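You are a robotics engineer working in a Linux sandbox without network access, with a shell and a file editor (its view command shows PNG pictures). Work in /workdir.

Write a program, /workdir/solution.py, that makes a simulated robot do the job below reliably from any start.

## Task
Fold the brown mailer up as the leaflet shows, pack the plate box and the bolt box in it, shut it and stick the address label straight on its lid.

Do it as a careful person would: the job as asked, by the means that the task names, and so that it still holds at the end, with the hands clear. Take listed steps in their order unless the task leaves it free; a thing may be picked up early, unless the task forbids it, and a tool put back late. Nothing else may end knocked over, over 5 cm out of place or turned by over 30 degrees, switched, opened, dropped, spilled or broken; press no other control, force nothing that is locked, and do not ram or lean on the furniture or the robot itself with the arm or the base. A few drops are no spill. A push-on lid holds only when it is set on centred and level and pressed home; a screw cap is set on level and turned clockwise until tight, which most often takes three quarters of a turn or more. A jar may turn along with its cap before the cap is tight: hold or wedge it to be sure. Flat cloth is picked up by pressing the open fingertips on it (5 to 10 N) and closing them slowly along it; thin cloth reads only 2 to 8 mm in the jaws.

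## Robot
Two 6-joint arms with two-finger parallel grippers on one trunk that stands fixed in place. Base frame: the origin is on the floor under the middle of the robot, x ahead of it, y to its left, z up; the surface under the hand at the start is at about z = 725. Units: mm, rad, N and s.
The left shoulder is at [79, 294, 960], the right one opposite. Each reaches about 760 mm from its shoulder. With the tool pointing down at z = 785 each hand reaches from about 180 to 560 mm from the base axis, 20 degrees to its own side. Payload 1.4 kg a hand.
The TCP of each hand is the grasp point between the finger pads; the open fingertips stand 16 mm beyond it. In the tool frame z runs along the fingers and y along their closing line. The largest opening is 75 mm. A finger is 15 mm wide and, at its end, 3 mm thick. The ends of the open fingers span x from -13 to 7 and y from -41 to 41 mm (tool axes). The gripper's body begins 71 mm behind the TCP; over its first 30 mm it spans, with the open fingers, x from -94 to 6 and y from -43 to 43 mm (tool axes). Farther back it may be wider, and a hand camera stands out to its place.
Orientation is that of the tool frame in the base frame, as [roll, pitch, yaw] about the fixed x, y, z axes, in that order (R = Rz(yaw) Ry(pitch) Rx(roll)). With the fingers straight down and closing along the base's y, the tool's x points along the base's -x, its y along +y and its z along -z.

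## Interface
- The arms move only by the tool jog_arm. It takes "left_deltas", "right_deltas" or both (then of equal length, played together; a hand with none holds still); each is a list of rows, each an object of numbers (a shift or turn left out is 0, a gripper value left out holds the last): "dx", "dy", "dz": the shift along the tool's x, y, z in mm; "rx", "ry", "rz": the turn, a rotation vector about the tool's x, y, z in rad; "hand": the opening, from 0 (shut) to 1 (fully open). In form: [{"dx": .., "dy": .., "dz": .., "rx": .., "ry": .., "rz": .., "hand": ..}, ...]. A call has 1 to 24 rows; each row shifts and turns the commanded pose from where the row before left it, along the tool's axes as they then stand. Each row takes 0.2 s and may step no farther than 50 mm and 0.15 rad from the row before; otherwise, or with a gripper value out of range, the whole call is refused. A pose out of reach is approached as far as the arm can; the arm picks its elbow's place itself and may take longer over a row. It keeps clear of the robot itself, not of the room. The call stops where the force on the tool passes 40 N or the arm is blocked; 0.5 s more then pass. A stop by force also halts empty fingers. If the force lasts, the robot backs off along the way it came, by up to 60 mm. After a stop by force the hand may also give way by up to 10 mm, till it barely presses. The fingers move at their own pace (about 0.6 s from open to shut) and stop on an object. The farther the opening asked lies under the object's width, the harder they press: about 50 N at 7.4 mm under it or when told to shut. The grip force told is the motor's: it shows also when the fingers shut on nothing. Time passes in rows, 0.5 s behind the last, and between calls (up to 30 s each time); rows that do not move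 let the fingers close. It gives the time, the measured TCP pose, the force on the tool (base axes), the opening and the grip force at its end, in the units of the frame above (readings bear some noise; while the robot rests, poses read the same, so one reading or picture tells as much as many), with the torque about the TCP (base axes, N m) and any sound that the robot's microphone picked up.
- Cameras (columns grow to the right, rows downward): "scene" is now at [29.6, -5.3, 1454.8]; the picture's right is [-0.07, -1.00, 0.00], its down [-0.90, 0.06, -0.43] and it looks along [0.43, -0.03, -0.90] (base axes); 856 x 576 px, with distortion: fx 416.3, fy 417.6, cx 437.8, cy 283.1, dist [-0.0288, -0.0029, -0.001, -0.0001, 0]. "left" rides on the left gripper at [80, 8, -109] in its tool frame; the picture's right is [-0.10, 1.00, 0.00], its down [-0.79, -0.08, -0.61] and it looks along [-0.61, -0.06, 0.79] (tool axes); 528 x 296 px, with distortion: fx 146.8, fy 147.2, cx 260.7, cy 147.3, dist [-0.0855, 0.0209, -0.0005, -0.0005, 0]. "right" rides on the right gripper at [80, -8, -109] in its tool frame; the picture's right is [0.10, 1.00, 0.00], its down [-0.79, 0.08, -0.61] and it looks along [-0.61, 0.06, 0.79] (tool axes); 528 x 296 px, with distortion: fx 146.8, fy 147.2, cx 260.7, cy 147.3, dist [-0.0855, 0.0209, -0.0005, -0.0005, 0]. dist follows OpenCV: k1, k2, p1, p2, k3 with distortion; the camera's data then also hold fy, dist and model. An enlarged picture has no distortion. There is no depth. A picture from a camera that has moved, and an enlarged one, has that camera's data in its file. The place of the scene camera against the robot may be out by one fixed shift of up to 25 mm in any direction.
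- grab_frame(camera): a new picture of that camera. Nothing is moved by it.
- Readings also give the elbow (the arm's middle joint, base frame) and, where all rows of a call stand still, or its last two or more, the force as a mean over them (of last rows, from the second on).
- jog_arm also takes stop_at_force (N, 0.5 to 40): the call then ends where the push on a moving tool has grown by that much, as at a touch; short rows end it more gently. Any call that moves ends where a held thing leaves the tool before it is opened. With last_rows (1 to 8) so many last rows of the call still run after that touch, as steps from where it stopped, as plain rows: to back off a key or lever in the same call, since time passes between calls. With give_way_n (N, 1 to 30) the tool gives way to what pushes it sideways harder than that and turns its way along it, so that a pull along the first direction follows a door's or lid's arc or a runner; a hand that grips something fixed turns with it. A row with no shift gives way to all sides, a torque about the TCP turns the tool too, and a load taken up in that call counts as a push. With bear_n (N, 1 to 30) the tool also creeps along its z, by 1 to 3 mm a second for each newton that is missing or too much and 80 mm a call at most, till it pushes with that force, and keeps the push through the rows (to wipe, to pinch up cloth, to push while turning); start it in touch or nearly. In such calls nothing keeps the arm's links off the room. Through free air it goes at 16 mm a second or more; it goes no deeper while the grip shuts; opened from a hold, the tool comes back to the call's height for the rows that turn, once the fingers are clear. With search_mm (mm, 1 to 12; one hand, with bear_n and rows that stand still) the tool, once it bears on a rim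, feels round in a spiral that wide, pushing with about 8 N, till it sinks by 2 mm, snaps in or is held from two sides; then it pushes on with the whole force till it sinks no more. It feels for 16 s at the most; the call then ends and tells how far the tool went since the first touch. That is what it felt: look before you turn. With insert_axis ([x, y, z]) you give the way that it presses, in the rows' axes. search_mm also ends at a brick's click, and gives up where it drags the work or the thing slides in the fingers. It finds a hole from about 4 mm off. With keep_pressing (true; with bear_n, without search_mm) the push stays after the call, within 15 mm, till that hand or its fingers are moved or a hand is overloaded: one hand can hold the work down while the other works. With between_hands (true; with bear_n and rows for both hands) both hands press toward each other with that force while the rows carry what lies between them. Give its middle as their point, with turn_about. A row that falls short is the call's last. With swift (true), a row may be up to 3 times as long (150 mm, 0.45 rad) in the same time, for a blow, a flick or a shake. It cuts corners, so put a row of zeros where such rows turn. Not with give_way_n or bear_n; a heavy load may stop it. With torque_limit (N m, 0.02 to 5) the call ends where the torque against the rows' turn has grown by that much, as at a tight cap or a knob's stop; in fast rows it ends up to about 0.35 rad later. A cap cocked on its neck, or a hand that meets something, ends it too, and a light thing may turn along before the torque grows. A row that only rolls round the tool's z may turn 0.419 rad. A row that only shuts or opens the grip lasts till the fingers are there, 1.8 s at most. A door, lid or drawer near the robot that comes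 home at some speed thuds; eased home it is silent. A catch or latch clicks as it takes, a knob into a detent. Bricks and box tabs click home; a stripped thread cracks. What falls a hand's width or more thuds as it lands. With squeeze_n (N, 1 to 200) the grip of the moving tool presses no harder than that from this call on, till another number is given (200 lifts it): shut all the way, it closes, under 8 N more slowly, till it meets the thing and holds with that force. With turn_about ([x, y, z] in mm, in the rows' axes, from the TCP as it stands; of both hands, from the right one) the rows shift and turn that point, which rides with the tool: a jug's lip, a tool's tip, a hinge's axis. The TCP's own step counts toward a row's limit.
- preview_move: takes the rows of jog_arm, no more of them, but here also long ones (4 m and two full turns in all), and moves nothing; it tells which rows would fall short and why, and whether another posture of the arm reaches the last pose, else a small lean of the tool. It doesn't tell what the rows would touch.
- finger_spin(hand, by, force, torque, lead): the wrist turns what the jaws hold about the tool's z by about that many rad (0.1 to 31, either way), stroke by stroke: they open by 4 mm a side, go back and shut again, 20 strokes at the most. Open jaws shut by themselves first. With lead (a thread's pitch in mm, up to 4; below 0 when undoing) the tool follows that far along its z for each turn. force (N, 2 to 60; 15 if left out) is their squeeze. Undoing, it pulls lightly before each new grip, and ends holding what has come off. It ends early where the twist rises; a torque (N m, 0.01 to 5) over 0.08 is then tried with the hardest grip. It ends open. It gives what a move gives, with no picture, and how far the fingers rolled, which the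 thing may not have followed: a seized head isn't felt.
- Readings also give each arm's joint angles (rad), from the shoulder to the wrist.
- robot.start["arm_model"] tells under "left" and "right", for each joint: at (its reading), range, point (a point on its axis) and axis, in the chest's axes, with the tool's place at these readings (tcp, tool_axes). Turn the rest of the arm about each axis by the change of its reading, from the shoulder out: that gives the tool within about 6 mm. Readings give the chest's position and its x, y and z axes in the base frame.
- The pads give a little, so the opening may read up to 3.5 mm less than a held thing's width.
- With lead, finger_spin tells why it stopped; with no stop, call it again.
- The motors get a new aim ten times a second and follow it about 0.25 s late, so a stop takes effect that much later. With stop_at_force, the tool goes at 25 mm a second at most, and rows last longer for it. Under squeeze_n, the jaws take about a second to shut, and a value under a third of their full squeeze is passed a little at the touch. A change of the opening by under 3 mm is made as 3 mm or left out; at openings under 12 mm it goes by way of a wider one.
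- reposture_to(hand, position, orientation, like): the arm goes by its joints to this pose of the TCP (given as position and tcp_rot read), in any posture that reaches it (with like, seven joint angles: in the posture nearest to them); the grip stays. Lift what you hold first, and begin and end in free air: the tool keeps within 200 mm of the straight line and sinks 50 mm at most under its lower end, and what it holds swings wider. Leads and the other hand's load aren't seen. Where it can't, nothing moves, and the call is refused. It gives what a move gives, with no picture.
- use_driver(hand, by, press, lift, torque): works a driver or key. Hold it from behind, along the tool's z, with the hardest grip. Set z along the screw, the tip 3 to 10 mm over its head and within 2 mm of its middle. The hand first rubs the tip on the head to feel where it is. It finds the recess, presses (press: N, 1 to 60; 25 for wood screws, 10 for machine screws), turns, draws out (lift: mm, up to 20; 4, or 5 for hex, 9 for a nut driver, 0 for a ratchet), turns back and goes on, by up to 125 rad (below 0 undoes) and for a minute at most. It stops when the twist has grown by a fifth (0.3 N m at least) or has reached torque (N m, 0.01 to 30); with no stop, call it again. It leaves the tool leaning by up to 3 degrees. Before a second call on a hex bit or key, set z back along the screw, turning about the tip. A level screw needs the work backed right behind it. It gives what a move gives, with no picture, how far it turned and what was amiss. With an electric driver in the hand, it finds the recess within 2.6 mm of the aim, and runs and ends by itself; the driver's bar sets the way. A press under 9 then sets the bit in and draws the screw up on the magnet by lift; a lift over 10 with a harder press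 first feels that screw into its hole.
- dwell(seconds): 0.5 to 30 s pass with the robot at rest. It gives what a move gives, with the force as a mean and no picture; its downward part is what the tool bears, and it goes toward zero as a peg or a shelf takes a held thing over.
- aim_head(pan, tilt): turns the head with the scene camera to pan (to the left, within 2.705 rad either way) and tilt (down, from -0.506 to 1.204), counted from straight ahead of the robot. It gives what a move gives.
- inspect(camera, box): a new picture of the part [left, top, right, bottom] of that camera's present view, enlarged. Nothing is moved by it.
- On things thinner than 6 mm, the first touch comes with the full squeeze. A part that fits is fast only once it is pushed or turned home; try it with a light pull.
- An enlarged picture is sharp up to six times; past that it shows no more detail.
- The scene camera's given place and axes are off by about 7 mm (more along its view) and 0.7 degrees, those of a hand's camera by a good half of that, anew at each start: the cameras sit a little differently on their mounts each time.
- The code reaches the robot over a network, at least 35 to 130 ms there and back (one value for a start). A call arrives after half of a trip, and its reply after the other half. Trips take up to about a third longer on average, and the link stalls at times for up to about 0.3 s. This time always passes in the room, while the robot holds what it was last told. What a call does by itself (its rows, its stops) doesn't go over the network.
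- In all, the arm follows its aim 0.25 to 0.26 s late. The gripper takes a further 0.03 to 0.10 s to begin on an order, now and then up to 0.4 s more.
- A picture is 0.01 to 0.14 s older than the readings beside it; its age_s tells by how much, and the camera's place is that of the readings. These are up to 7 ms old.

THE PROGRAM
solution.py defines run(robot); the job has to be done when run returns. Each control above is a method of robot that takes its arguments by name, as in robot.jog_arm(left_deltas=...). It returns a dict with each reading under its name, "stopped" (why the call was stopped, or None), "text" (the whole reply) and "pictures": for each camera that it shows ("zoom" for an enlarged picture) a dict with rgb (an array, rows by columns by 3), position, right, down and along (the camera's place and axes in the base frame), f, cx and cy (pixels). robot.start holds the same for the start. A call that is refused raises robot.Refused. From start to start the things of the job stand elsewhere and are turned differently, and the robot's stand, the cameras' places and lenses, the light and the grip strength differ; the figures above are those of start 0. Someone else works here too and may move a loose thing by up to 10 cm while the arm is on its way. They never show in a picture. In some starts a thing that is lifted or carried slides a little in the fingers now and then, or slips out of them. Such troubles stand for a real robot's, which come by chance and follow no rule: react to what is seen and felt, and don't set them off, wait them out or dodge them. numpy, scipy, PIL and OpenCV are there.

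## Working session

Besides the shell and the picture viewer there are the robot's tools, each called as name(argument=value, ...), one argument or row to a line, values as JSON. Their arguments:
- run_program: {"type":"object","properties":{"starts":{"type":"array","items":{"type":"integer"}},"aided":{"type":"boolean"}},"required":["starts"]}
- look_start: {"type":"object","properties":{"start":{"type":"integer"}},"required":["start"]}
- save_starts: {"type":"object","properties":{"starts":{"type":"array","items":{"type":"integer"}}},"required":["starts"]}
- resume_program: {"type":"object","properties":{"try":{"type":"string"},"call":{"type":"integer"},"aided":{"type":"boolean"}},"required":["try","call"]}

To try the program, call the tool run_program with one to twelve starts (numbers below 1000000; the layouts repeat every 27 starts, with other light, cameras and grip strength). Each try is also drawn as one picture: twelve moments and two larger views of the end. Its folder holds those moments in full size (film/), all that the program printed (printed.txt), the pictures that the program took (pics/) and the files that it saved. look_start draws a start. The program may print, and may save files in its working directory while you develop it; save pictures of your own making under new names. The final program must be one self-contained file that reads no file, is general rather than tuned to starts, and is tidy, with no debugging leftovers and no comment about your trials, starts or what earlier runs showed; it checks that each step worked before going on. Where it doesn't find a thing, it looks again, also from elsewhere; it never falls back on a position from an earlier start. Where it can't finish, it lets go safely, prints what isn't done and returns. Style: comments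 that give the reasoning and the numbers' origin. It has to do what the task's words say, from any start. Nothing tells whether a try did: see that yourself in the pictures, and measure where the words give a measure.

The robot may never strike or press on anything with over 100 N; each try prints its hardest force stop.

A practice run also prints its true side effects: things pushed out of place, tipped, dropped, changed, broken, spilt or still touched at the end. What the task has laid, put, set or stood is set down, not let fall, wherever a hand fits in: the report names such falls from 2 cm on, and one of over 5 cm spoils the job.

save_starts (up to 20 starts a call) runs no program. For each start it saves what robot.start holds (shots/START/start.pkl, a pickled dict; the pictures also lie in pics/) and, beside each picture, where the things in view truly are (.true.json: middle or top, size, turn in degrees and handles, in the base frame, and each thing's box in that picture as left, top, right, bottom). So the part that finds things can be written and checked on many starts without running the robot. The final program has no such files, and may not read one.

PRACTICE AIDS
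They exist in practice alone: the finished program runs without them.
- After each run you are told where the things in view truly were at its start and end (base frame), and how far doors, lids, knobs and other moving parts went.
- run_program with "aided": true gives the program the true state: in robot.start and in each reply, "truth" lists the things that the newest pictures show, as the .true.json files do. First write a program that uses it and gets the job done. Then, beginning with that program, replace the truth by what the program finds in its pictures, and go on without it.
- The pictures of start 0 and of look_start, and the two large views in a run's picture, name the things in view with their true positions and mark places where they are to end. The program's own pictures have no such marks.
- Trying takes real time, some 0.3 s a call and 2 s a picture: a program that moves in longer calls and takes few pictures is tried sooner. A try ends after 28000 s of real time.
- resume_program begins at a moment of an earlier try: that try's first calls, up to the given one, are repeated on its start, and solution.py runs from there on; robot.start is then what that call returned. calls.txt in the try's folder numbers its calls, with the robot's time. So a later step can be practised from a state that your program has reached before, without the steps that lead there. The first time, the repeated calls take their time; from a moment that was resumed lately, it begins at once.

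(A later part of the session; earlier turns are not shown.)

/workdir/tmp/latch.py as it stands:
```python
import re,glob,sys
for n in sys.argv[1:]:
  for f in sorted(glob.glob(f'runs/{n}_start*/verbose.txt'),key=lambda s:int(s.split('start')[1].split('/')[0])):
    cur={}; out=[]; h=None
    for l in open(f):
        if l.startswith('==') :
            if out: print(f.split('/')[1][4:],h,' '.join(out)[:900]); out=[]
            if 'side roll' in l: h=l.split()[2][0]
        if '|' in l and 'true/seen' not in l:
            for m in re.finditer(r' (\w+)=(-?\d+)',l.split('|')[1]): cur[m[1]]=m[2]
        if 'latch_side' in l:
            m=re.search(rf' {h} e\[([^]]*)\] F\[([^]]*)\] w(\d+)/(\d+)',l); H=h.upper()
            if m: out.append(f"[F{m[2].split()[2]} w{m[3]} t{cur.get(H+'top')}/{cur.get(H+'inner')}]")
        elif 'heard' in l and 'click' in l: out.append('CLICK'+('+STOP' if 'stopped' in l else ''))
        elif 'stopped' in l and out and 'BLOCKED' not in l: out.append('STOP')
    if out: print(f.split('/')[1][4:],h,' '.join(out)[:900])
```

```bash
cd /workdir; echo "== side roll left" > tmp/x; sed -i '1i == 0s left side roll' runs/136*/verbose.txt; echo "==" >> runs/136_start46/verbose.txt; python3 tmp/latch.py 136; tail -2 runs/136*/log.txt; cat src/n_place.py
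```

```text
start46 l [F6 w19 t44/114] [F6 w19 t47/114] [F10 w18 t50/114] [F4 w14 t54/122] [F14 w14 t56/122] [F19 w12 t59/120] [F23 w11 t59/120] [F22 w12 t63/117] [F23 w15 t66/114] [F22 w18 t68/112] [F23 w22 t70/110] [F23 w26 t70/110] [F20 w29 t73/107] [F14 w14 t71/109] [F14 w14 t71/109] [F17 w13 t71/109] [F21 w12 t71/109] [F21 w12 t73/107] [F23 w15 t76/104] [F23 w18 t78/102] CLICK [F23 w21 t80/100] [F7 w24 t80/100] STOP [F13 w22 t78/100] [F17 w22 t78/100] [F21 w22 t78/100] [F19 w10 t85/95] [F15 w10 t85/95] [F15 w10 t85/95]
SNAP 0 842s end: Lbe=90 Lfe=90 Linner=95 Louter=90 Ltop=86 Lwing=11 back=87 front=88 | [413.0, -51.0, 726.0] yaw -102 tilt 0
END real 157s cpu 6s sim 842s calls 84

    # ------------------------------------------------------------ holding the card down

    def holder(self, hand, panel, cost, work=(), shapes=()):
        """The best way for `hand` to stand with both fingertips on the rectangle `panel` (mailer frame), and
        its score. It keeps clear of the other hand's aims `work` and of the card as it is and in all `shapes`.
        `cost` rates a spot in mm."""
        rig, (x0, x1, y0, y1), z = self.rig, panel, CARD
        options = []
        for stance, tilt, azimuth in itertools.product((62,), (0, 12, 24, 36), range(0, 360, 30)):
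            for camera in (azimuth, azimuth + 180) if tilt else (azimuth,):
                R = pointing(azimuth, tilt, camera)
                dx, dy = np.abs(R[:2, 1]) * stance / 2 + 8
                if x1 - x0 > 2 * dx and y1 - y0 > 2 * dy:
                    options += [Aim((x, y, z), R, stance) for x in np.arange(x0 + dx, x1 - dx, 15)
                                for y in np.linspace(y0 + dy, y1 - dy, 5)]
        price = np.array([0.1 * cost(*a.point[:2]) + 0.35 * np.degrees(np.arccos(-a.R[2, 2])) for a in options])
        tcp, R = stack(options)
        margin = np.minimum(rig.margin(hand, self.mailer(tcp), self.mailer.R @ R), (self.mailer(tcp)[:, 0] - self.edge - 25) / 100)
        other, work = rig.arms[OTHER[hand]], [a.placed(self.mailer) for a in work] + [rig.aims[OTHER[hand]]]
        poses = [pose for a in work for pose in ((a.tcp, a.R), other.true(*other.command(a)))]
        balls = arm_balls(other, *map(np.array, zip(*poses)), max(a.opening or 0 for a in work))
        worker = cKDTree(balls[0].reshape(-1, 3)), np.tile(balls[1], len(poses))
        cards = np.vstack([card_points({**self.angles, **shape}) for shape in ({}, *shapes)])
        tree = cKDTree(np.vstack([self.mailer(cards[cards[:, 2] > z + 7]), *self.things.values()]))
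        best = -1e9, None, 0, 0
        for i in sorted(np.flatnonzero(margin > 0.15), key=lambda i: price[i]):
            if 30 - price[i] < best[0]:
                break
            aim = options[i].placed(self.mailer)
            centres, radii = rig.balls(hand, aim, aim.opening)
            pressed = rig.arms[hand].command(aim.moved(0, force=-26 * UP))
            if rig.margin(hand, *pressed) < 0.08:
                continue
            distance, nearest = worker[0].query([centres, arm_balls(rig.arms[hand], *pressed, aim.opening)[0]], 12)
            between = ((distance - worker[1][nearest]).min((0, 2)) - radii).min() - 3
            free = (tree.query([centres, centres + 25 * UP])[0] - radii).min() - 5
            score = min(between, 40) / 2 + 5 * min(between - 10, 0) + min(free, 20) / 2 + 5 * min(free - 7, 0) - price[i]
            if score > best[0]:
                best = score, options[i], free, between
        if best[1]:
            self.note(f"holder {hand} free {best[2]:.0f} apart {best[3]:.0f} at {best[1].point} z {best[1].R[:, 2] * 10} x {best[1].R[:, 0] * 10}")
        return best[:2]

    def hold(self, hand, *wishes, force=26):
        """Holds the card down; the wishes are those of `holder`."""
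        stand = self.holder(hand, *wishes)[1]
        if stand is None:
            raise Blocked("no place to hold the card down")
        self.stand(hand, stand, force)

    def stand(self, hand, aim, force):
        self.approach(hand, aim.moved(25 * UP))
        self.rig.press(hand, aim.placed(self.mailer), force)
        self.holding = hand

    def let_go(self, hand, rise=30):
        aim, self.holding = self.rig.aims[hand], None if self.holding == hand else self.holding
        self.rig.go({hand: [aim.moved(0), aim.moved(rise * UP)]}, step=15)

    # ------------------------------------------------------------ placing the mailer

    def space(self, frames):
        """How far (mm) the card would be from other things and from the robot's trunk, and its base from
        the table's edge, at each frame."""
        outline = frames(card_points(self.angles)[::5, None])
        distance = np.minimum(self.obstacles(card=False).query(outline, distance_upper_bound=60)[0], outline[..., 0] - 110).min(0)
        corners = frames(np.array(list(itertools.product(BASE[:2], BASE[2:], [0])))[:, None])
        return np.minimum(np.minimum(distance, 60), corners[..., 0].min(0) - self.edge + 15)

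    def rate(self, frames, work):
        """The room (mm; 100 for a radian from the arms' limits) that `work` would have with the mailer at each frame."""
        rig, card, room = self.rig, cKDTree(card_points(self.angles)), self.space(frames) + 5
        # To brush a box that is yet to be packed does no harm, so the boxes count as 6 mm lower.
        things = cKDTree(np.vstack([cloud - 6 * UP * ("box" in name) for name, cloud in self.things.items()]))
        for hand in HANDS:
            arm = rig.arms[hand]
            if hand not in work and not self.locked:
                # It will have to hold the base down, which it can to 620 mm from its first joint.
                room = np.minimum(room, (620 - np.linalg.norm((frames(50 * SIDE[hand], 0, 0) - arm.foot)[:, :2], axis=1)) / 2)
            for step in work.get(hand, ()):
                live = np.flatnonzero(room > -15)
                aim = step.placed(frames[live])
                centres, radii = arm_balls(arm, aim.tcp, aim.R, step.opening)
                rooms = [room[live], 100 * rig.margin(hand, aim.tcp, aim.R), 100 * rig.margin(hand, *arm.command(aim)) + 4,
                         (things.query(centres, distance_upper_bound=80)[0] - radii).min(1),
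                         (card.query(frames[live].local(np.swapaxes(centres[:, -LINKS:], 0, 1)), distance_upper_bound=80)[0].T - radii[-LINKS:]).min(1) + 10]
                if step.tcp[2] < 25 and step.force[2] < -5:
                    rooms.append(aim.tcp[:, 0] - self.edge - 25)
                room[live] = np.min(rooms, 0)
        return room

    def worth(self, frames, work):
        """The room for `work`, where more than 20 mm add little and less than 10 count threefold."""
        return np.interp(self.rate(frames, work), (-100, 10, 20, 35), (-320, 10, 20, 26))

    def best_place(self, work):
        """The best frame for `work` that is not needlessly far away: its score, its worth and the frame."""
        def rated(*axes):
            x, y, yaw = np.reshape(np.meshgrid(*axes, indexing="ij"), (3, -1))
            places = Frame(np.c_[x, y, 0 * x + self.table], yaw)
            way = 0.03 * np.linalg.norm(places.origin - self.mailer.origin, axis=1) + 0.08 * np.abs(wrap(yaw - self.mailer.yaw))
            return places, self.worth(places, together(work, self.handle())), way
        grid = range(340, 520, 15), range(-180, 350, 20), range(-130, -45, 8)
        places, worth, way = rated(*grid)
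        # Places beyond a narrow pass between other things are second best, those cut off a last resort.
        space, detour = self.space(places), 0
        for width, price in ((8, 12), (2, 45)):
            regions = ndimage.label((space > width).reshape([*map(len, grid)]), np.ones((3, 3, 3)))[0].ravel()
            detour = detour + price * (regions != regions[np.where(space > width, way, np.inf).argmin()])
        best = (worth - way - detour).argmax()
        steps = np.linspace(-1, 1, 7)
        places, worth, way = rated(places.origin[best, 0] + 15 * steps, places.origin[best, 1] + 20 * steps, places.yaw[best] + 8 * steps)
        return (worth - way).max() - detour[best], worth[(worth - way).argmax()], places[(worth - way).argmax()]

    def arrange(self, *works):
        """Moves the mailer, if need be, to where one of the `works` has room, and gives that work's number."""
        goal = None
        self.sight([name for name in SIZES if name in self.things])
        for count in range(12):
            here = np.array([self.worth(self.mailer[None], work)[0] for work in works])
            if here.max() < 14 and goal is None:
                _, best, goal = max(map(self.best_place, works[:6]), key=lambda option: option[0])
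            if goal is None or here.max() > min(best - 4, 14) - count:
                break
            self.note(f"arrange from {self.mailer.origin[:2]} {self.mailer.yaw:.0f} worth {here} to {goal.origin[:2]} {goal.yaw:.0f} worth {best:.0f}")
            try:
                (self.drag if self.handle() else self.slide)(self.route(goal))
            except Blocked as reason:
                self.note(f"BLOCKED arrange: {reason}")
                self.recover()
            self.review(place=(10, 4))
        self.note(f"arranged {self.mailer.origin[:2]} {self.mailer.yaw:.0f} worth {here}")
        if here.max() < -15:
            raise Blocked("there is no room")
        return int(here.argmax())

    def handle(self):
        """The pinch on a wall by which the box can be dragged, as work; none if it has to be slid."""
        if self.holding and self.rig.aims[self.holding].opening < 10:
            return {self.holding: [self.rig.aims[self.holding].placed(self.mailer.inverse())]}
        grips = [(hand, front_grip(hand)) for hand in ("right", "left") if len(self.locked) == 2] + [(hand, side_grip(hand)) for hand in sorted(self.locked)]
        for hand, grip in grips * int(self.bent("lid") < 45):
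            if self.room(hand, [grip, grip.moved(55 * UP)], LID) > 3:
                return {hand: [grip]}
        return {}

    def hold_wall(self, hand, grip=None):
        """Lets the hand pinch a wall of the box and press it down."""
        if self.holding == hand and self.rig.aims[hand].opening < 10:
            return
        if self.holding:
            self.release()
            self.look()
        grip = grip or (front_grip if len(self.locked) == 2 else side_grip)(hand)
        self.approach(hand, grip.moved(55 * UP))
        self.play(hand, [grip], step=12)
        self.play(hand, [grip.moved(0, 0)] * 4, squeeze_n=30)
        if self.rig.opening(hand) < 1 and not self.dry:
            raise Blocked("the wall is not between the fingers")
        # A force at the root of the fingers bends the wrist less than one at their tips.
        self.rig.go({hand: self.rig.here(hand, vec(6, 0, -25)).moved(0, 0, -14 * UP)}, step=8, squeeze_n=200)
        self.holding = hand

    def bent(self, *creases):
        return sum(self.angles.get(name, 0.0) for name in creases)

    def route(self, goal):
        """Frames that lead the mailer to `goal` past the other things. It may turn either way round."""
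        start, best = self.mailer, (np.inf,)
        shifts = np.array(list(itertools.product(range(-120, 121, 15), range(-120, 121, 15), [0])), float)
        links = (np.linalg.norm(shifts[:, None] - shifts, axis=-1) / 10) ** 2
        spin = wrap(goal.yaw - start.yaw)
        for angle in [spin] + [spin - 360 * np.sign(spin)] * int(abs(spin) > 90):
            parts = np.linspace(0, 1, int(max(abs(angle) / 10, np.linalg.norm(goal.origin - start.origin) / 25)) + 3)
            stations = [Frame(start.origin + (goal.origin - start.origin) * t + shifts, np.full(len(shifts), start.yaw + angle * t)) for t in parts]
            costs = [np.maximum(20 - self.space(f), 0) ** 2 + np.maximum(10 - self.rate(f, self.handle()), 0) ** 2 / 3 + 4 for f in stations]
            costs[0] = costs[-1] = np.where(shifts.any(1), np.inf, 0)
            chain, cost = cheapest_chain(costs, links)
            best = min(best, (cost, [f[i] for f, i in zip(stations, chain)]), key=lambda b: b[0])
        self.note(f"route cost {best[0]:.0f} space {min(self.space(f[None])[0] for f in best[1]):.0f}")
        return best[1]

    def footholds(self, hand, stroke):
        """The best ways for a shut fingertip to stand on level card while the mailer goes through the frames
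        `stroke`. For each its room (mm), its spot in the mailer's frame, and its aims as one array."""
        rig, poses, spots = self.rig, panel_poses(self.angles), []
        for name, (R, t) in poses.items():
            low, high = SAMPLES[name].min(0) + 22, SAMPLES[name].max(0) - 22
            if abs(R[2, 2]) > cos(4) and (low < high)[:2].all() and "wing" not in name:
                spots += [R @ vec(x, y, 0) + t + CARD / 2 * UP for x in (low[0], high[0]) for y in (low[1], high[1])]
        cards, things, options = card_points(self.angles), self.obstacles(card=False), []
        ways = [(0, 0), (90, 0), (0, 15), (0, 30)] + [(SIDE[hand] * a, t) for a in (45, 90) for t in (15, 30)]
        # Hands on spots close together have to lean apart.
        for spot, choice in itertools.product(spots, (ways, ways[-1:])):
            raised, best = cKDTree(np.vstack([cards[cards[:, 2] > spot[2] + 7], 999 * UP])), (-np.inf,)
            for (azimuth, tilt), camera in itertools.product(choice, (0, 180)):
                R = pointing(azimuth, tilt, azimuth + camera)
                aim = Aim(stroke(spot), np.tile(R, (len(stroke.yaw), 1, 1)), 0)
                room = min(100 * rig.margin(hand, aim.tcp, aim.R).min(), aim.point[:, 0].min() - self.edge - 15, 25)
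                if room - tilt / 6 > max(best[0], 0):
                    pulling = rig.arms[hand].command(aim.moved(0, force=7 * unit(np.gradient(aim.point, axis=0)) - 13 * UP))
                    centres, radii = rig.balls(hand, aim, 0)
                    free = np.minimum(things.query(centres)[0], raised.query(stroke.local(np.swapaxes(centres, 0, 1)))[0].T)
                    room = min(room, (free - radii).min(), 100 * rig.margin(hand, *pulling).min())
                    best = max(best, (room - tilt / 6, spot, aim), key=lambda b: b[0])
            options += [best] * int(best[0] > 2)
        return options

    def slide(self, frames):
        """Draws the mailer along the first few of `frames` by a fingertip of each hand. One hand alone cannot
        steer it, since the card rubs on the table as far out as its panels reach; it can only bring it nearer."""
        rig = self.rig
        self.release()
        self.park()
        worth = lambda left, right: min(left[0], right[0], 15) + min(np.linalg.norm(left[1] - right[1]), 280) / 8
        between = lambda left, right: gap(rig.balls("left", left[2], 0), rig.balls("right", right[2], 0)).min()
        for count in (7, 5, 3, 2, 4):
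            stroke = Frame([f.origin for f in frames[:count]], [f.yaw for f in frames[:count]])
            options = {hand: self.footholds(hand, stroke) for hand in HANDS}
            pairs = sorted(itertools.product(*options.values()), key=lambda p: -worth(*p))
            stands = next((dict(zip(HANDS, p)) for p in pairs[:400] if worth(*p) > 24 and between(*p) > 45), None)
            if stands:
                break
        else:
            singles = [{hand: option} for hand in HANDS for option in options[hand]]
            if not singles:
                raise Blocked("the mailer is out of reach")
            middle = card_points(self.angles).mean(0)
            stands = min(singles, key=lambda single: sum(np.linalg.norm(spot - middle) for _, spot, _ in single.values()))
        self.note(f"slide {len(stroke.yaw)} of {len(frames)}", *[f"{h} {p[0]:.0f} {p[1][:2]} {p[2].R[0, :, 2] * 10}" for h, p in stands.items()])
        ways = {hand: [Aim(point, aim.R[0], 0) for point in aim.point] for hand, (_, _, aim) in stands.items()}
        for hand, way in ways.items():
            self.approach(hand, way[0].moved(25 * UP).placed(self.mailer.inverse()))
        try:
            self.draw(ways, 13)
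        finally:
            self.mailer = min(frames[:count], key=lambda f: sum(np.linalg.norm(f(spot) - rig.tip(hand)) for hand, (_, spot, _) in stands.items()))
        self.park()

    def draw(self, ways, force=11):
        """Stands each hand of {hand: aims} on its first aim, and draws what lies under it along the others."""
        rig, bias, plans = self.rig, {hand: np.zeros(3) for hand in ways}, {}
        heading = lambda way: way / (np.linalg.norm(way) + 2)
        for hand, way in ways.items():
            rig.press(hand, way[0], force)
            # The joints' play takes up about 8 mm before a fingertip moves.
            plan = [(two.moved(8 * heading(two.point - one.point)), heading(two.point - one.point)) for one, two in zip(way, way[1:])]
            plans[hand] = plan + plan[-1:] * 7

        # The friction on the table, about 0.35, bends the soft arms back by 6 mm a newton. It is fed forward,
        # and what they still lag adds to the pull, up to what the fingertips' own friction can give.
        def pulling(hand, aim):
            pull = 0.35 * force * heading(lag(hand, aim)) + bias[hand]
            return aim.moved(0, force=pull * min(0.62 * force / (np.linalg.norm(pull) + 1e-9), 1) - force * UP)
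        lag = lambda hand, aim: (aim.point - rig.tip(hand, aim.at)) * (1 - UP)
        for stage in zip(*plans.values()):
            rig.go({hand: pulling(hand, aim) for hand, (aim, _) in zip(ways, stage)}, step=12)
            for hand, (aim, _) in zip(ways, stage):
                bias[hand] = 0.9 * bias[hand] + 0.15 * lag(hand, aim) * (not self.dry)
            if all(lag(hand, plan[-1][0]) @ plan[-1][1] < 2.5 and step is plan[-1] for step, (hand, plan) in zip(stage, plans.items())):
                break
        self.note("slid", *[f"miss {lag(h, plans[h][-1][0])} bias {bias[h]}" for h in ways])
        # Bent arms would shoot the load on as they lift.
        rest = {hand: rig.here(hand, way[0].at).moved(0, 0) for hand, way in ways.items()}
        rig.go({hand: [aim.moved(0, force=-force * UP), aim, aim.moved(30 * UP)] for hand, aim in rest.items()}, step=15)

    def drag(self, frames):
        """Moves the box along `frames` by the wall that a hand holds."""
        self.park()
        rig, ((hand, (grip,)),) = self.rig, self.handle().items()
        self.hold_wall(hand, grip)
        held = rig.aims[hand]
        grip = rig.here(hand, held.at).moved(0, held.opening, -3 * UP).placed(self.mailer.inverse())
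        rig.go({hand: [grip.placed(frame) for frame in frames]}, step=15, swing=0.06)
        rig.go({hand: rig.aims[hand].moved(0, force=held.force)}, step=8)
        self.mailer = frames[-1]

    # ------------------------------------------------------------ folding

    def play(self, hand, aims, **options):
        """Plays aims given in the mailer's frame. A hand that holds the card down leans against their push."""
        paths = {hand: [a.placed(self.mailer) for a in aims]}
        if self.holding == OTHER[hand]:
            stand = self.rig.aims[self.holding]
            paths[self.holding] = [stand.moved(0, force=stand.force * UP - 0.7 * a.force * (1 - UP))
                                   for a in paths[hand]]
        self.rig.go(paths, **options)
```

```bash
cd /workdir; cat src/s_steps.py src/z_run.py; sed -n '/^def side_grip/,/^class WingFold/p' src/g_moves.py
```

```text
    # ------------------------------------------------------------ the steps and their checks

    def recover(self):
        """Opens the hands a little, backs them out along their fingers and upwards, and parks them."""
        for tries_left in (2, 1, 0):
            try:
                for hand in sorted(HANDS, key=lambda h: h == self.holding):
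                    unloaded = self.rig.here(hand)
                    here = unloaded.moved(0, min(self.rig.opening(hand) + 14, OPEN))
                    ways = [[here.moved(-back * here.R[:, 2]), here.moved(up * UP - back * here.R[:, 2])]
                            for back, up in ((35, 45), (35, 15), (10, 45), (0, 30))]
                    way = max(ways, key=lambda way: min(self.reach(hand, way), 0.03))
                    # A hand at the end of its reach is left to `park`, which takes it back by its joints.
                    if tries_left and here.point[2] < self.table + 260 and np.linalg.norm(here.point - self.home(hand).point) > 40:
                        self.rig.go({hand: [unloaded] + [here] * 3 + way * int(self.reach(hand, way) > -0.03)}, step=12, squeeze_n=200)
                self.holding = None
                self.park()
                return
            except Blocked as reason:
                self.note(f"BLOCKED recover: {reason}")
                if not tries_left:
                    raise GiveUp("an arm is stuck") from None

    def review(self, *doubts, place=(6, 2)):
        """Measures the mailer anew, and searches for it if it is not where it was."""
        before, doubts = (self.mailer, self.angles), [shapes for shapes in doubts if locked_shape(self.locked).keys().isdisjoint(shapes[0])]
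        options = [(self.look(*doubts, place=place), self.mailer, self.angles)]
        # Some 60 % or more of the outline are found where the mailer is, and 10 % by chance.
        for aside, enough in ((400, 0.6), (560, 0.35)):
            if max(option[0] for option in options) > enough:
                break
            self.release()
            self.park(aside)
            for shapes in itertools.product(*[(shapes[0], shapes[len(shapes) // 2], shapes[-1]) for shapes in doubts[:1]]):
                self.mailer, self.angles = before[0], {**before[1], **dict(*shapes)}
                self.mailer = self.search(self.view("scene"))[0]
                options.append((self.look(*doubts, place=(15, 4)), self.mailer, self.angles))
                if options[-1][0] > 0.7:
                    break
        matched, self.mailer, self.angles = max(options, key=lambda option: option[0])
        if matched < 0.35:
            raise GiveUp("the mailer is not to be seen")

    def ensure(self, what, done, step, *doubts, tries=4, anyway=False):
        """Takes `step` till a look at the mailer shows that it is `done`; with `anyway` once in any case."""
        for count in range(tries + 1):
            if (count == tries or not anyway) and done():
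                return
            if count == tries:
                raise GiveUp(what)
            self.begun(what, count)
            try:
                step()
                anyway = False
                self.park()
            except Blocked as reason:
                self.note(f"BLOCKED {what}: {reason}")
                self.trace("blocked", "left")
                self.recover()
            self.review(*doubts)

    def persist(self, step):
        """Takes up a step again if a move between its checked parts was stopped. What is done is not redone."""
        for _ in range(3):
            try:
                return step()
            except Blocked as reason:
                self.note(f"BLOCKED step: {reason}")
                trouble = str(reason)
                self.recover()
        raise GiveUp(trouble)

    def finish(self):
        """Leaves the hands clear."""
        try:
            self.release()
            self.park()
        except Blocked:
            with contextlib.suppress(GiveUp):
                self.recover()

    def begun(self, what, count):
        pass

    def get_ready(self):
        for _ in range(3):
            self.park()
            self.find_mailer()
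            self.note_room()
            if self.calibrate():
                self.look()
                self.note_room()
                return
        raise GiveUp("the hands' cameras do not show the mailer")

    def note_room(self):
        view = self.view("scene")
        self.edge, self.things["leaflet"] = locate_edge(view, self.table), locate_leaflet(view, self.table)
        self.survey(list(SIZES))
        self.park()

    def within(self, low, high, crease):
        return lambda: low <= self.bent(crease) <= high

    def fold_walls(self):
        # The inner side walls can be pried only while nothing else stands in the hand's way.
        for hand in HANDS:
            inner = f"{hand} inner"
            pries = [Pry(hand, crease(inner, {}), 61, way * AWAY, lean) for lean in (22, 40) for way in (1, -1)]
            self.ensure(f"the {hand} side does not come off the table", lambda: self.raised(inner), lambda: self.start_flap(inner, pries, 0), tries=6)
        self.ensure("the front wall does not stand", self.within(66, 110, "front"), self.fold_front, sweep("front", 0, 80, 10), tries=6)
        self.ensure("the back wall does not stand", self.within(66, 110, "back"), self.fold_back, sweep("back", 0, 80, 10),
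                    *[sweep(f"{hand} wing", -20, 40) for hand in HANDS], *[sweep(f"{hand} back ear", -40, 20) for hand in HANDS], tries=6)

    def fold_side(self, hand):
        move, wing = SideRoll(hand), f"{hand} wing"
        # A wall that leans out is seen edge-on, and looks like one that leans in; but none springs back to over 85.
        walls = {wall: sweep(wall, 55, 85, 10) for wall in ("back", "front")}

        def attempt():
            ears = together(move.ear, self.handle() or move.stand)
            if min(self.bent(f"{hand} {wall} ear") for wall in ("back", "front")) < 72:
                self.arrange(together(ears, move.work) if self.best_place(together(ears, move.work))[1] > 5 else ears)
            for wall, shapes in walls.items():
                ear = f"{hand} {wall} ear"
                self.ensure(f"the {ear} is not folded in", self.within(72, 115, ear), lambda: self.fold_ear(hand, wall),
                            sweep(ear, -40, 120), shapes, sweep(wing, -20, 60))
            self.ensure(f"the {wing} is in the way", self.within(-40, 18, wing), lambda: self.flatten_wing(hand), sweep(wing, -20, 60), walls["back"])
            if not self.locked:
                # Pushing ears and wing makes the walls sink, till the first side holds them.
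                for wall, shapes in walls.items():
                    self.ensure(f"the {wall} wall has sunk", self.within(73, 115, wall), lambda: self.right_wall(hand, wall), shapes, sweep(wing, -20, 60),
                                anyway=self.bent(wall) < 78)
                self.release()
            self.begun(f"{hand} side roll", 0)
            self.close_side(hand)
        self.ensure(f"the {hand} side wall is not locked", lambda: hand in self.locked, attempt,
                    [move.shape(up, over) for up in (0, 25, 50, 70) for over in (25, 50, 80, 110, 140)], *walls.values(), tries=5)

    def pack_boxes(self):
        for name in ("plate box", "bolt box"):
            self.ensure(f"the {name} is not packed", lambda: self.stowed(name), lambda: self.pack(name), tries=5)

    def shut(self):
        """Shuts the box at a place where the label can be laid on it too."""
        for hand in HANDS:
            wing = f"{hand} wing"
            self.ensure(f"the {wing} is not folded in", self.within(78, 110, wing), lambda: self.fold_wing(hand), sweep(wing, -20, 120))
        shutting = together(TuckFold(self.angles).work, LidFold({**self.angles, "tuck": 68}).work, {"right": [front_grip("right")]})
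        self.arrange(*[together(shutting, grip.work) for grip in self.label_grips()])
        self.ensure("the tuck is not folded", lambda: self.bent("tuck") > 50, self.fold_tuck, sweep("lid", -30, 30, 10), sweep("tuck", 0, 100))
        self.ensure("the lid is not shut", lambda: self.bent("lid") > 70, self.fold_lid, sweep("lid", 0, 90, 10))
        self.press_lid()

    def press_lid(self):
        self.ensure("the lid does not stay shut", lambda: self.bent("lid") > 86, lambda: self.dab([vec(0, -35, 64)], 11), sweep("lid", 60, 90, 10))

    def label(self):
        self.ensure("the label is not on the lid", self.labelled, self.stick_label, tries=5)
        label = self.blocks["label"]
        spots = [self.mailer.local(label(x, y, 0)) for y in (25, 0, -25) for x in (-30, 0, 30)]
        self.ensure("the label is not pressed on", self.labelled, lambda: self.dab(spots, 11), sweep("lid", 70, 90, 10), anyway=True)
        self.press_lid()
        # Straight, to a careful eye, is within 5 degrees.
        if abs(wrap(self.blocks["label"].yaw - self.mailer.yaw)) > 5:
            raise GiveUp("the label does not lie straight")


def run(robot):
    job = Job(robot)
    steps = {"find the mailer": job.get_ready, "raise front and back wall": job.fold_walls,
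             "fold the left side": lambda: job.fold_side("left"), "fold the right side": lambda: job.fold_side("right"),
             "pack the boxes": job.pack_boxes, "shut the box": job.shut, "stick the label on": job.label}
    for count, step in enumerate(steps.values()):
        try:
            job.persist(step)
        except GiveUp as reason:
            print(f"Stopped because {reason}. Not done: {', '.join(list(steps)[count:])}.")
            break
    job.finish()
def side_grip(hand):
    """A pinch on a locked side wall, whose middle lies 3 mm inside its crease."""
    hinge = crease(f"{hand} outer", {}, y=29)
    return Aim(hinge.at(90, 28, -3.2), hinge.astride(90, AWAY, 48), 32)


class WingFold:
```

```bash
cd /workdir; cat src/m_job.py
```

```text
# ---------------------------------------------------------------- the job

# Where fingertips may stand on the card: x from, to, y from, to.
BASE = (-100, 100, -58, 58)
LID = ("lid", "tuck", "left wing", "right wing")
FLAPS = {"left": (-168, -110, -58, 58), "right": (110, 168, -58, 58)}


def stack(aims):
    return np.array([a.tcp for a in aims]), np.array([a.R for a in aims])


def together(*works):
    return {hand: sum((work.get(hand, []) for work in works), []) for hand in HANDS if any(hand in work for work in works)}


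def apart(a, b):
    """How far two frames differ (mm), with a degree as the 2 mm that it makes at the box's corners."""
    return np.linalg.norm(a.origin - b.origin) + 2 * abs(wrap(a.yaw - b.yaw))


def sweep(name, low, high, step=20):
    return [{name: angle} for angle in np.arange(low, high + 1, step)]


class Job:
    def __init__(self, robot):
        self.robot, self.rig = robot, Rig(robot)
        self.table, self.edge = 725.0, 0.0
        self.mailer, self.angles = None, dict.fromkeys(CREASES, np.float64(0))
        self.blocks, self.things = {}, {}
        self.holding, self.locked, self.packed, self.tried = None, set(), set(), []
        self.random = np.random.default_rng(1)
        self.scene, self.scene_error = robot.start["pictures"]["scene"], (np.eye(3), np.zeros(3))

    # ------------------------------------------------------------ looking

    def view(self, camera, points=None, hidden_by=None):
        """A new picture; with `points` an enlarged one of the part that shows them."""
        rig = self.rig
        error = self.scene_error if camera == "scene" else rig.camera_error(camera, rig.read(camera))
        balls = [rig.balls(h, rig.here(h)) for h in HANDS]
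        balls = np.vstack([b[0] for b in balls]), np.concatenate([b[1] for b in balls])
        if points is None:
            picture = self.robot.grab_frame(camera=camera)["pictures"][camera]
            self.scene = picture if camera == "scene" else self.scene
        else:
            whole = View(self.scene, balls, error)
            pixels = whole.project(points)
            low, high = np.maximum(pixels.min(0) - 20, 0), np.minimum(pixels.max(0) + 20, whole.size - 1)
            picture = self.robot.inspect(camera=camera, box=[int(v) for v in (*low, *high)])["pictures"]["zoom"]
        return View(picture, balls, error, hidden_by)

    def search(self, view):
        """Searches the whole view for the mailer, first within 60 degrees of its last turn; a shut box only
        there, as it looks the same either way round. Gives its place and the share of its outline that shows."""
        turns = [] if self.mailer is None else [self.mailer.yaw + np.arange(-60, 61, 4)]
        best = None, -1
        for yaws in turns + [range(-180, 180, 4)] * int(self.bent("lid") < 45):
            card = Card(locate_card(view, self.angles, self.table, yaws), self.angles)
            card, found, _ = fit_card([view], card, {"place": (15, 4), "camera": (3, 0.3)}, (8, 6, 4, 3, 3))
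            self.note(f"search {share(found):.2f} {card.frame.origin} {card.frame.yaw:.0f}")
            best = max(best, (card.frame, share(found)), key=lambda option: option[1])
            if best[1] > 0.5:
                break
        return best

    def find_mailer(self):
        """Searches with the hands out of the way, and with the head turned otherwise if that is not enough."""
        for pan, tilt in ((0.08, 1.05), (0.08, 0.9), (-0.3, 1.05), (0.45, 1.05)):
            self.robot.aim_head(pan=pan, tilt=tilt)
            frame, matched = self.search(self.view("scene"))
            if matched > 0.5:
                self.mailer = frame
                return
        raise GiveUp("the mailer is not to be seen")

    def approach(self, hand, aim):
        """Takes the hand to an aim in the mailer's frame. A mailer that no hand holds may be moved meanwhile."""
        self.travel(hand, aim.placed(self.mailer))
        if self.holding or self.dry:
            return
        view = self.view("scene")
        here = share(fit_card([view], Card(self.mailer, self.angles), {"place": (1.5, 0.5)}, (3, 3))[1])
        self.note(f"approach {here:.2f}")
        if here < 0.6:
            frame, there = self.search(view)
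            moved = there > here + 0.1 and apart(frame, self.mailer) > 8
            self.mailer = frame if moved else self.mailer
            if moved or here < 0.3:
                raise Blocked("the mailer is not where it was")

    def look(self, *doubts, place=(6, 2)):
        """Measures the mailer anew. Each doubt is a list of shapes that some creases may have by now;
        `place` says how far (mm, degrees) it may have moved. Gives the share of its outline that was found."""
        region = self.mailer(np.vstack([card_points({**self.angles, **shape}) for shapes in ([{}], *doubts) for shape in shapes]))
        view = self.view("scene", np.vstack([region + 20 * way for way in np.r_[np.eye(3), -np.eye(3)][[0, 1, 3, 4]]]))
        slack = {"place": place, "camera": (0.7, 0.1), **{name: 2.5 for name in CREASES if name not in locked_shape(self.locked)}}
        card, found, _ = fit_card([view], Card(self.mailer, self.angles), slack, (40, 30, 20, 12, 8, 5, 4, 4))
        for shapes in doubts:
            card = likeliest(view, card, shapes)
        if doubts:
            card, found, _ = fit_card([view], card, {**slack, "place": (3, 1)}, (8, 5, 4, 4))
        self.note(f"look share {share(found):.2f} moved {self.mailer.local(card.frame.origin)[:2]} {card.frame.yaw - self.mailer.yaw:.1f}")
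        self.shown(view, card, doubts)
        self.mailer, self.angles = card.frame, {**card.angles, **locked_shape(self.locked)}
        return share(found)

    def shown(self, view, card, doubts):
        pass

    def viewpoints(self, hand, count):
        """Poses over the blank whose pictures show much of its outline, with the wrist as varied as can be."""
        random, tree, outline = self.random, self.obstacles(), self.mailer(card_points({}))
        options = []
        while len(options) < 150:
            R = pointing(random.uniform(-180, 180), random.uniform(0, 55), random.uniform(-180, 180))
            aim = Aim(self.mailer(random.uniform(-200, 200), random.uniform(-130, 250), random.uniform(60, 140)), R, 0)
            # The hand's camera sits 80 mm out and 109 mm back, and looks 38 degrees across the fingers.
            sight = unit(outline - aim.tcp - R @ vec(80, 0, -109)) @ R
            shown = (np.abs(sight @ vec(0.79, 0, 0.61)) < 0.85 * (sight @ vec(-0.61, 0, 0.79))) & (sight[:, 0] > -0.85)
            if shown.mean() > 0.55 and self.reach(hand, [aim]) > 0.2 and self.clearance(hand, [aim], tree)[0] > 50:
                options.append(aim)
        joints = self.rig.arms[hand].solve(*stack(options))[0]
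        chosen = [int(np.argmax([a.point[2] - 200 * a.R[2, 2] for a in options]))]
        while len(chosen) < count:
            chosen.append(np.linalg.norm(joints[:, None] - joints[chosen], axis=2).min(1).argmax())
        return [options[chosen[0]]] + [options[i] for i in sorted(chosen[1:], key=lambda i: joints[i, 5])]

    def touch_spot(self, hand):
        """Where the hand reaches the blank best; if it hardly does, a spot on the bare table near it."""
        spots = [(x, 0, CARD) for x in range(-200, 201, 25)] + [(x, y, CARD) for x in (-70, 0, 70) for y in range(-90, 271, 30)]
        spots += [(x, y, 0) for x in range(-450, 451, 50) for y in range(-350, 551, 50)]
        aims = [Aim(self.mailer(*spot), pointing(0, 0, 180), 0) for spot in spots]
        bare = np.array([spot[2] == 0 for spot in spots])
        room = np.minimum(100 * self.rig.margin(hand, *stack(aims)), [aim.point[0] - self.edge - 15 for aim in aims])
        free = np.minimum(self.clearance(hand, aims, self.obstacles(), table=False), self.obstacles().query([aim.point for aim in aims])[0] - 25)
        return aims[np.where(bare, np.minimum(np.minimum(room, free + 10), 20) - np.linalg.norm(spots, axis=1) / 100, room).argmax()]

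    def calibrate(self):
        """Lets each hand look at the flat blank and touch it. Tells whether the blank lay still meanwhile."""
        calibration, first = Calibration(self.rig, self.mailer), self.mailer
        for hand in HANDS:
            count = 0
            for aim in self.viewpoints(hand, 8):
                self.travel(hand, aim)
                self.rig.wait(0.5)
                view = self.view(hand)
                _, found, covariance = fit_card([view], Card(self.mailer, {}), {"camera": (15, 5)}, (25, 25, 16, 12, 8, 5, 4, 3, 3))
                if share(found) > 0.65:
                    misses = calibration.add_view(hand, view, covariance[-6:, -6:])
                    self.mailer, count = calibration.frame(), count + 1
            if count < 5:
                return False
            # Pictures leave some doubt how far the camera is behind the fingertips; a touch settles it.
            spot = self.touch_spot(hand)
            self.travel(hand, spot.moved(25 * UP))
            self.rig.touch(hand, spot)
            misses = calibration.add_touch(hand, spot.point[2])
            self.mailer = calibration.frame()
            self.let_go(hand)
            self.park()
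        if apart(self.search(self.view("scene"))[0], first) > 5:
            return False
        view = self.view("scene", self.mailer(card_points({})))
        found = fit_card([view], Card(self.mailer, {}), {"camera": (15, 1)}, (40, 30, 16, 12, 8, 5, 4, 3, 3))[1]
        self.scene_error = view.error()
        self.note(f"calibrated misses {misses * 10} scene {share(found):.2f} {view.eye - view.told[0]} {calibration.found * 10}")
        return True

    # ------------------------------------------------------------ getting about

    def obstacles(self, card=True):
        clouds = list(self.things.values()) + ([self.mailer(card_points(self.angles))] if card and self.mailer is not None else [])
        return cKDTree(np.vstack(clouds + [np.zeros(3)]))

    def clearance(self, hand, aims, tree, table=True):
        """For each aim the arm's least distance from things, table, robot and other arm."""
        opening = self.rig.opening(hand) if aims[-1].opening is None else aims[-1].opening
        centres, radii = balls = arm_balls(self.rig.arms[hand], *stack(aims), opening)
        free = np.minimum(tree.query(centres)[0] - 3, centres[..., 2] - self.table + 20 * (not table)) - radii
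        return np.minimum(free.min(-1), gap(balls, self.rig.balls(OTHER[hand])) - 15)

    def reach(self, hand, aims):
        return self.rig.margin(hand, *stack(aims)).min()

    def room(self, hand, aims, names):
        """How much room (mm) aims in the mailer's frame leave to things and to the named panels.
        The distance from the arm's limits counts too, with 100 mm for a radian."""
        arm, aims = self.rig.arms[hand], [a.placed(self.mailer) for a in aims]
        tree = cKDTree(np.vstack([self.mailer(card_points(self.angles, names)), *self.things.values()]))
        commands = map(np.array, zip(*[arm.command(a) for a in aims]))
        balls = [arm_balls(arm, a.tcp, a.R, a.opening) for a in aims]
        free = min((tree.query(centres)[0] - radii).min() for centres, radii in balls)
        return min(free, 100 * self.reach(hand, aims), 100 * self.rig.margin(hand, *commands).min())

    def home(self, hand, aside=400):
        return Aim(vec(300, -SIDE[hand] * aside, self.table + 230), pointing(0, 10, 180), self.rig.aims[hand].opening)

    def park(self, aside=400):
        """Takes the hands that hold nothing to the sides, where they hide nothing."""
        for hand in HANDS:
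            if hand != self.holding:
                self.travel(hand, self.home(hand, aside))

    def travel(self, hand, goal):
        """Takes a hand that is clear of everything to `goal`. Where something is in the way, three
        waypoints (near the start, halfway, near the goal) are shifted at random till it is passed."""
        rig, random = self.rig, np.random.default_rng(0)
        if np.linalg.norm(goal.point - rig.aims[hand].point) < 1 and np.allclose(goal.R, rig.aims[hand].R):
            return
        tree = self.obstacles()
        start = Aim(rig.aims[hand].point, rig.aims[hand].R, goal.opening, at=rig.aims[hand].at)
        need = min(20, self.clearance(hand, [start, goal], tree).min() - 1)
        margin = min(0.06, self.reach(hand, [start, goal]) - 0.01)
        direct = rig.glide(hand, start, goal)
        anchors = start, direct[(len(direct) - 1) // 2], goal

        def rate(shifts):
            stops = [start] + [a.moved(shift) for a, shift in zip(anchors, shifts) if shift.any()] + [goal]
            path = [a for one, two in zip(stops, stops[1:]) for a in rig.glide(hand, one, two)]
            lack = np.maximum(need - self.clearance(hand, path, tree), 0) + 300 * np.maximum(margin - rig.margin(hand, *stack(path)), 0)
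            return lack.sum() + 3 * lack.max() + 0.01 * np.abs(shifts).sum(), lack.max(), shifts, path
        best = rate(np.zeros((3, 3)))
        for attempt in range(400):
            if best[1] < 0.5 + attempt / 100:
                break
            change = random.normal((0, 0, 0.5), 1, (3, 3)) * random.choice((10, 30, 60)) * (random.random((3, 1)) < 0.6)
            best = min(best, rate(best[2] * (random.random() > 0.1) + change), key=lambda option: option[0])
        self.note(f"travel {hand} attempt {attempt} lack {best[1]:.0f} need {need:.0f}")
        rig.go({hand: best[3]}, step=45, swing=0.145)
        # In free air a hand whose command is known comes within 4 mm of its aim.
        if hand in rig.adrift or np.linalg.norm(rig.tip(hand, goal.at) - goal.point) > 8:
            self.note(f"reset {hand}")
            rig.reset(hand)
            rig.go({hand: goal})

    def note(self, *text):
        pass
```

```bash
cd /workdir && ls && wc -l src/*.py && cat build.sh && ls runs | tail -30
```

```text
L
S
V
__pycache__
build.sh
core.py
dev.py
devlayer.py
dry.py
dryall.sh
drysum.py
exp.py
last.sh
lay.py
maps.py
old
pics
prysum.py
runs
shots
solution.py
src
start0
sub.py
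t1.py
t10.py
t11.py
t12.py
t13.py
t14.py
t15.py
t16.py
t17.py
t18.py
t19.py
t2.py
t20.py
t21.py
t22.py
t23.py
t24.py
t3.py
t4.py
t5.py
t6.py
t7.py
t8.py
t9.py
tmp
vis.py
whole.py
wholex.py
why.py
   280 src/a_base.py
   108 src/b_mailer.py
   183 src/c_rig.py
   319 src/d_see.py
   136 src/e_things.py
    52 src/f_label.py
   245 src/g_moves.py
   241 src/m_job.py
   288 src/n_place.py
   293 src/o_fold.py
   213 src/p_pack.py
    58 src/q_shut.py
   129 src/r_label.py
   167 src/s_steps.py
    14 src/z_run.py
  2726 total
#!/bin/bash
# ./build.sh exp.py : core + dev layer + experiment -> solution.py
cd /workdir; cat src/[a-y]_*.py > core.py
if [ -n "$1" ]; then cat core.py devlayer.py $1 > solution.py; else cat core.py src/z_*.py > solution.py; fi
126_start2
126_start21
126_start23
126_start25
126_start3
126_start4
126_start5
126_start6
126_start7
127_start2
128_start13
128_start2
128_start21
128_start25
128_start28
128_start35
128_start36
128_start41
128_start46
128_start47
128_start53
128_start6
129_start4
130_start4
131_start46
132_start46
133_start46
134_start46
135_start46
136_start46
```

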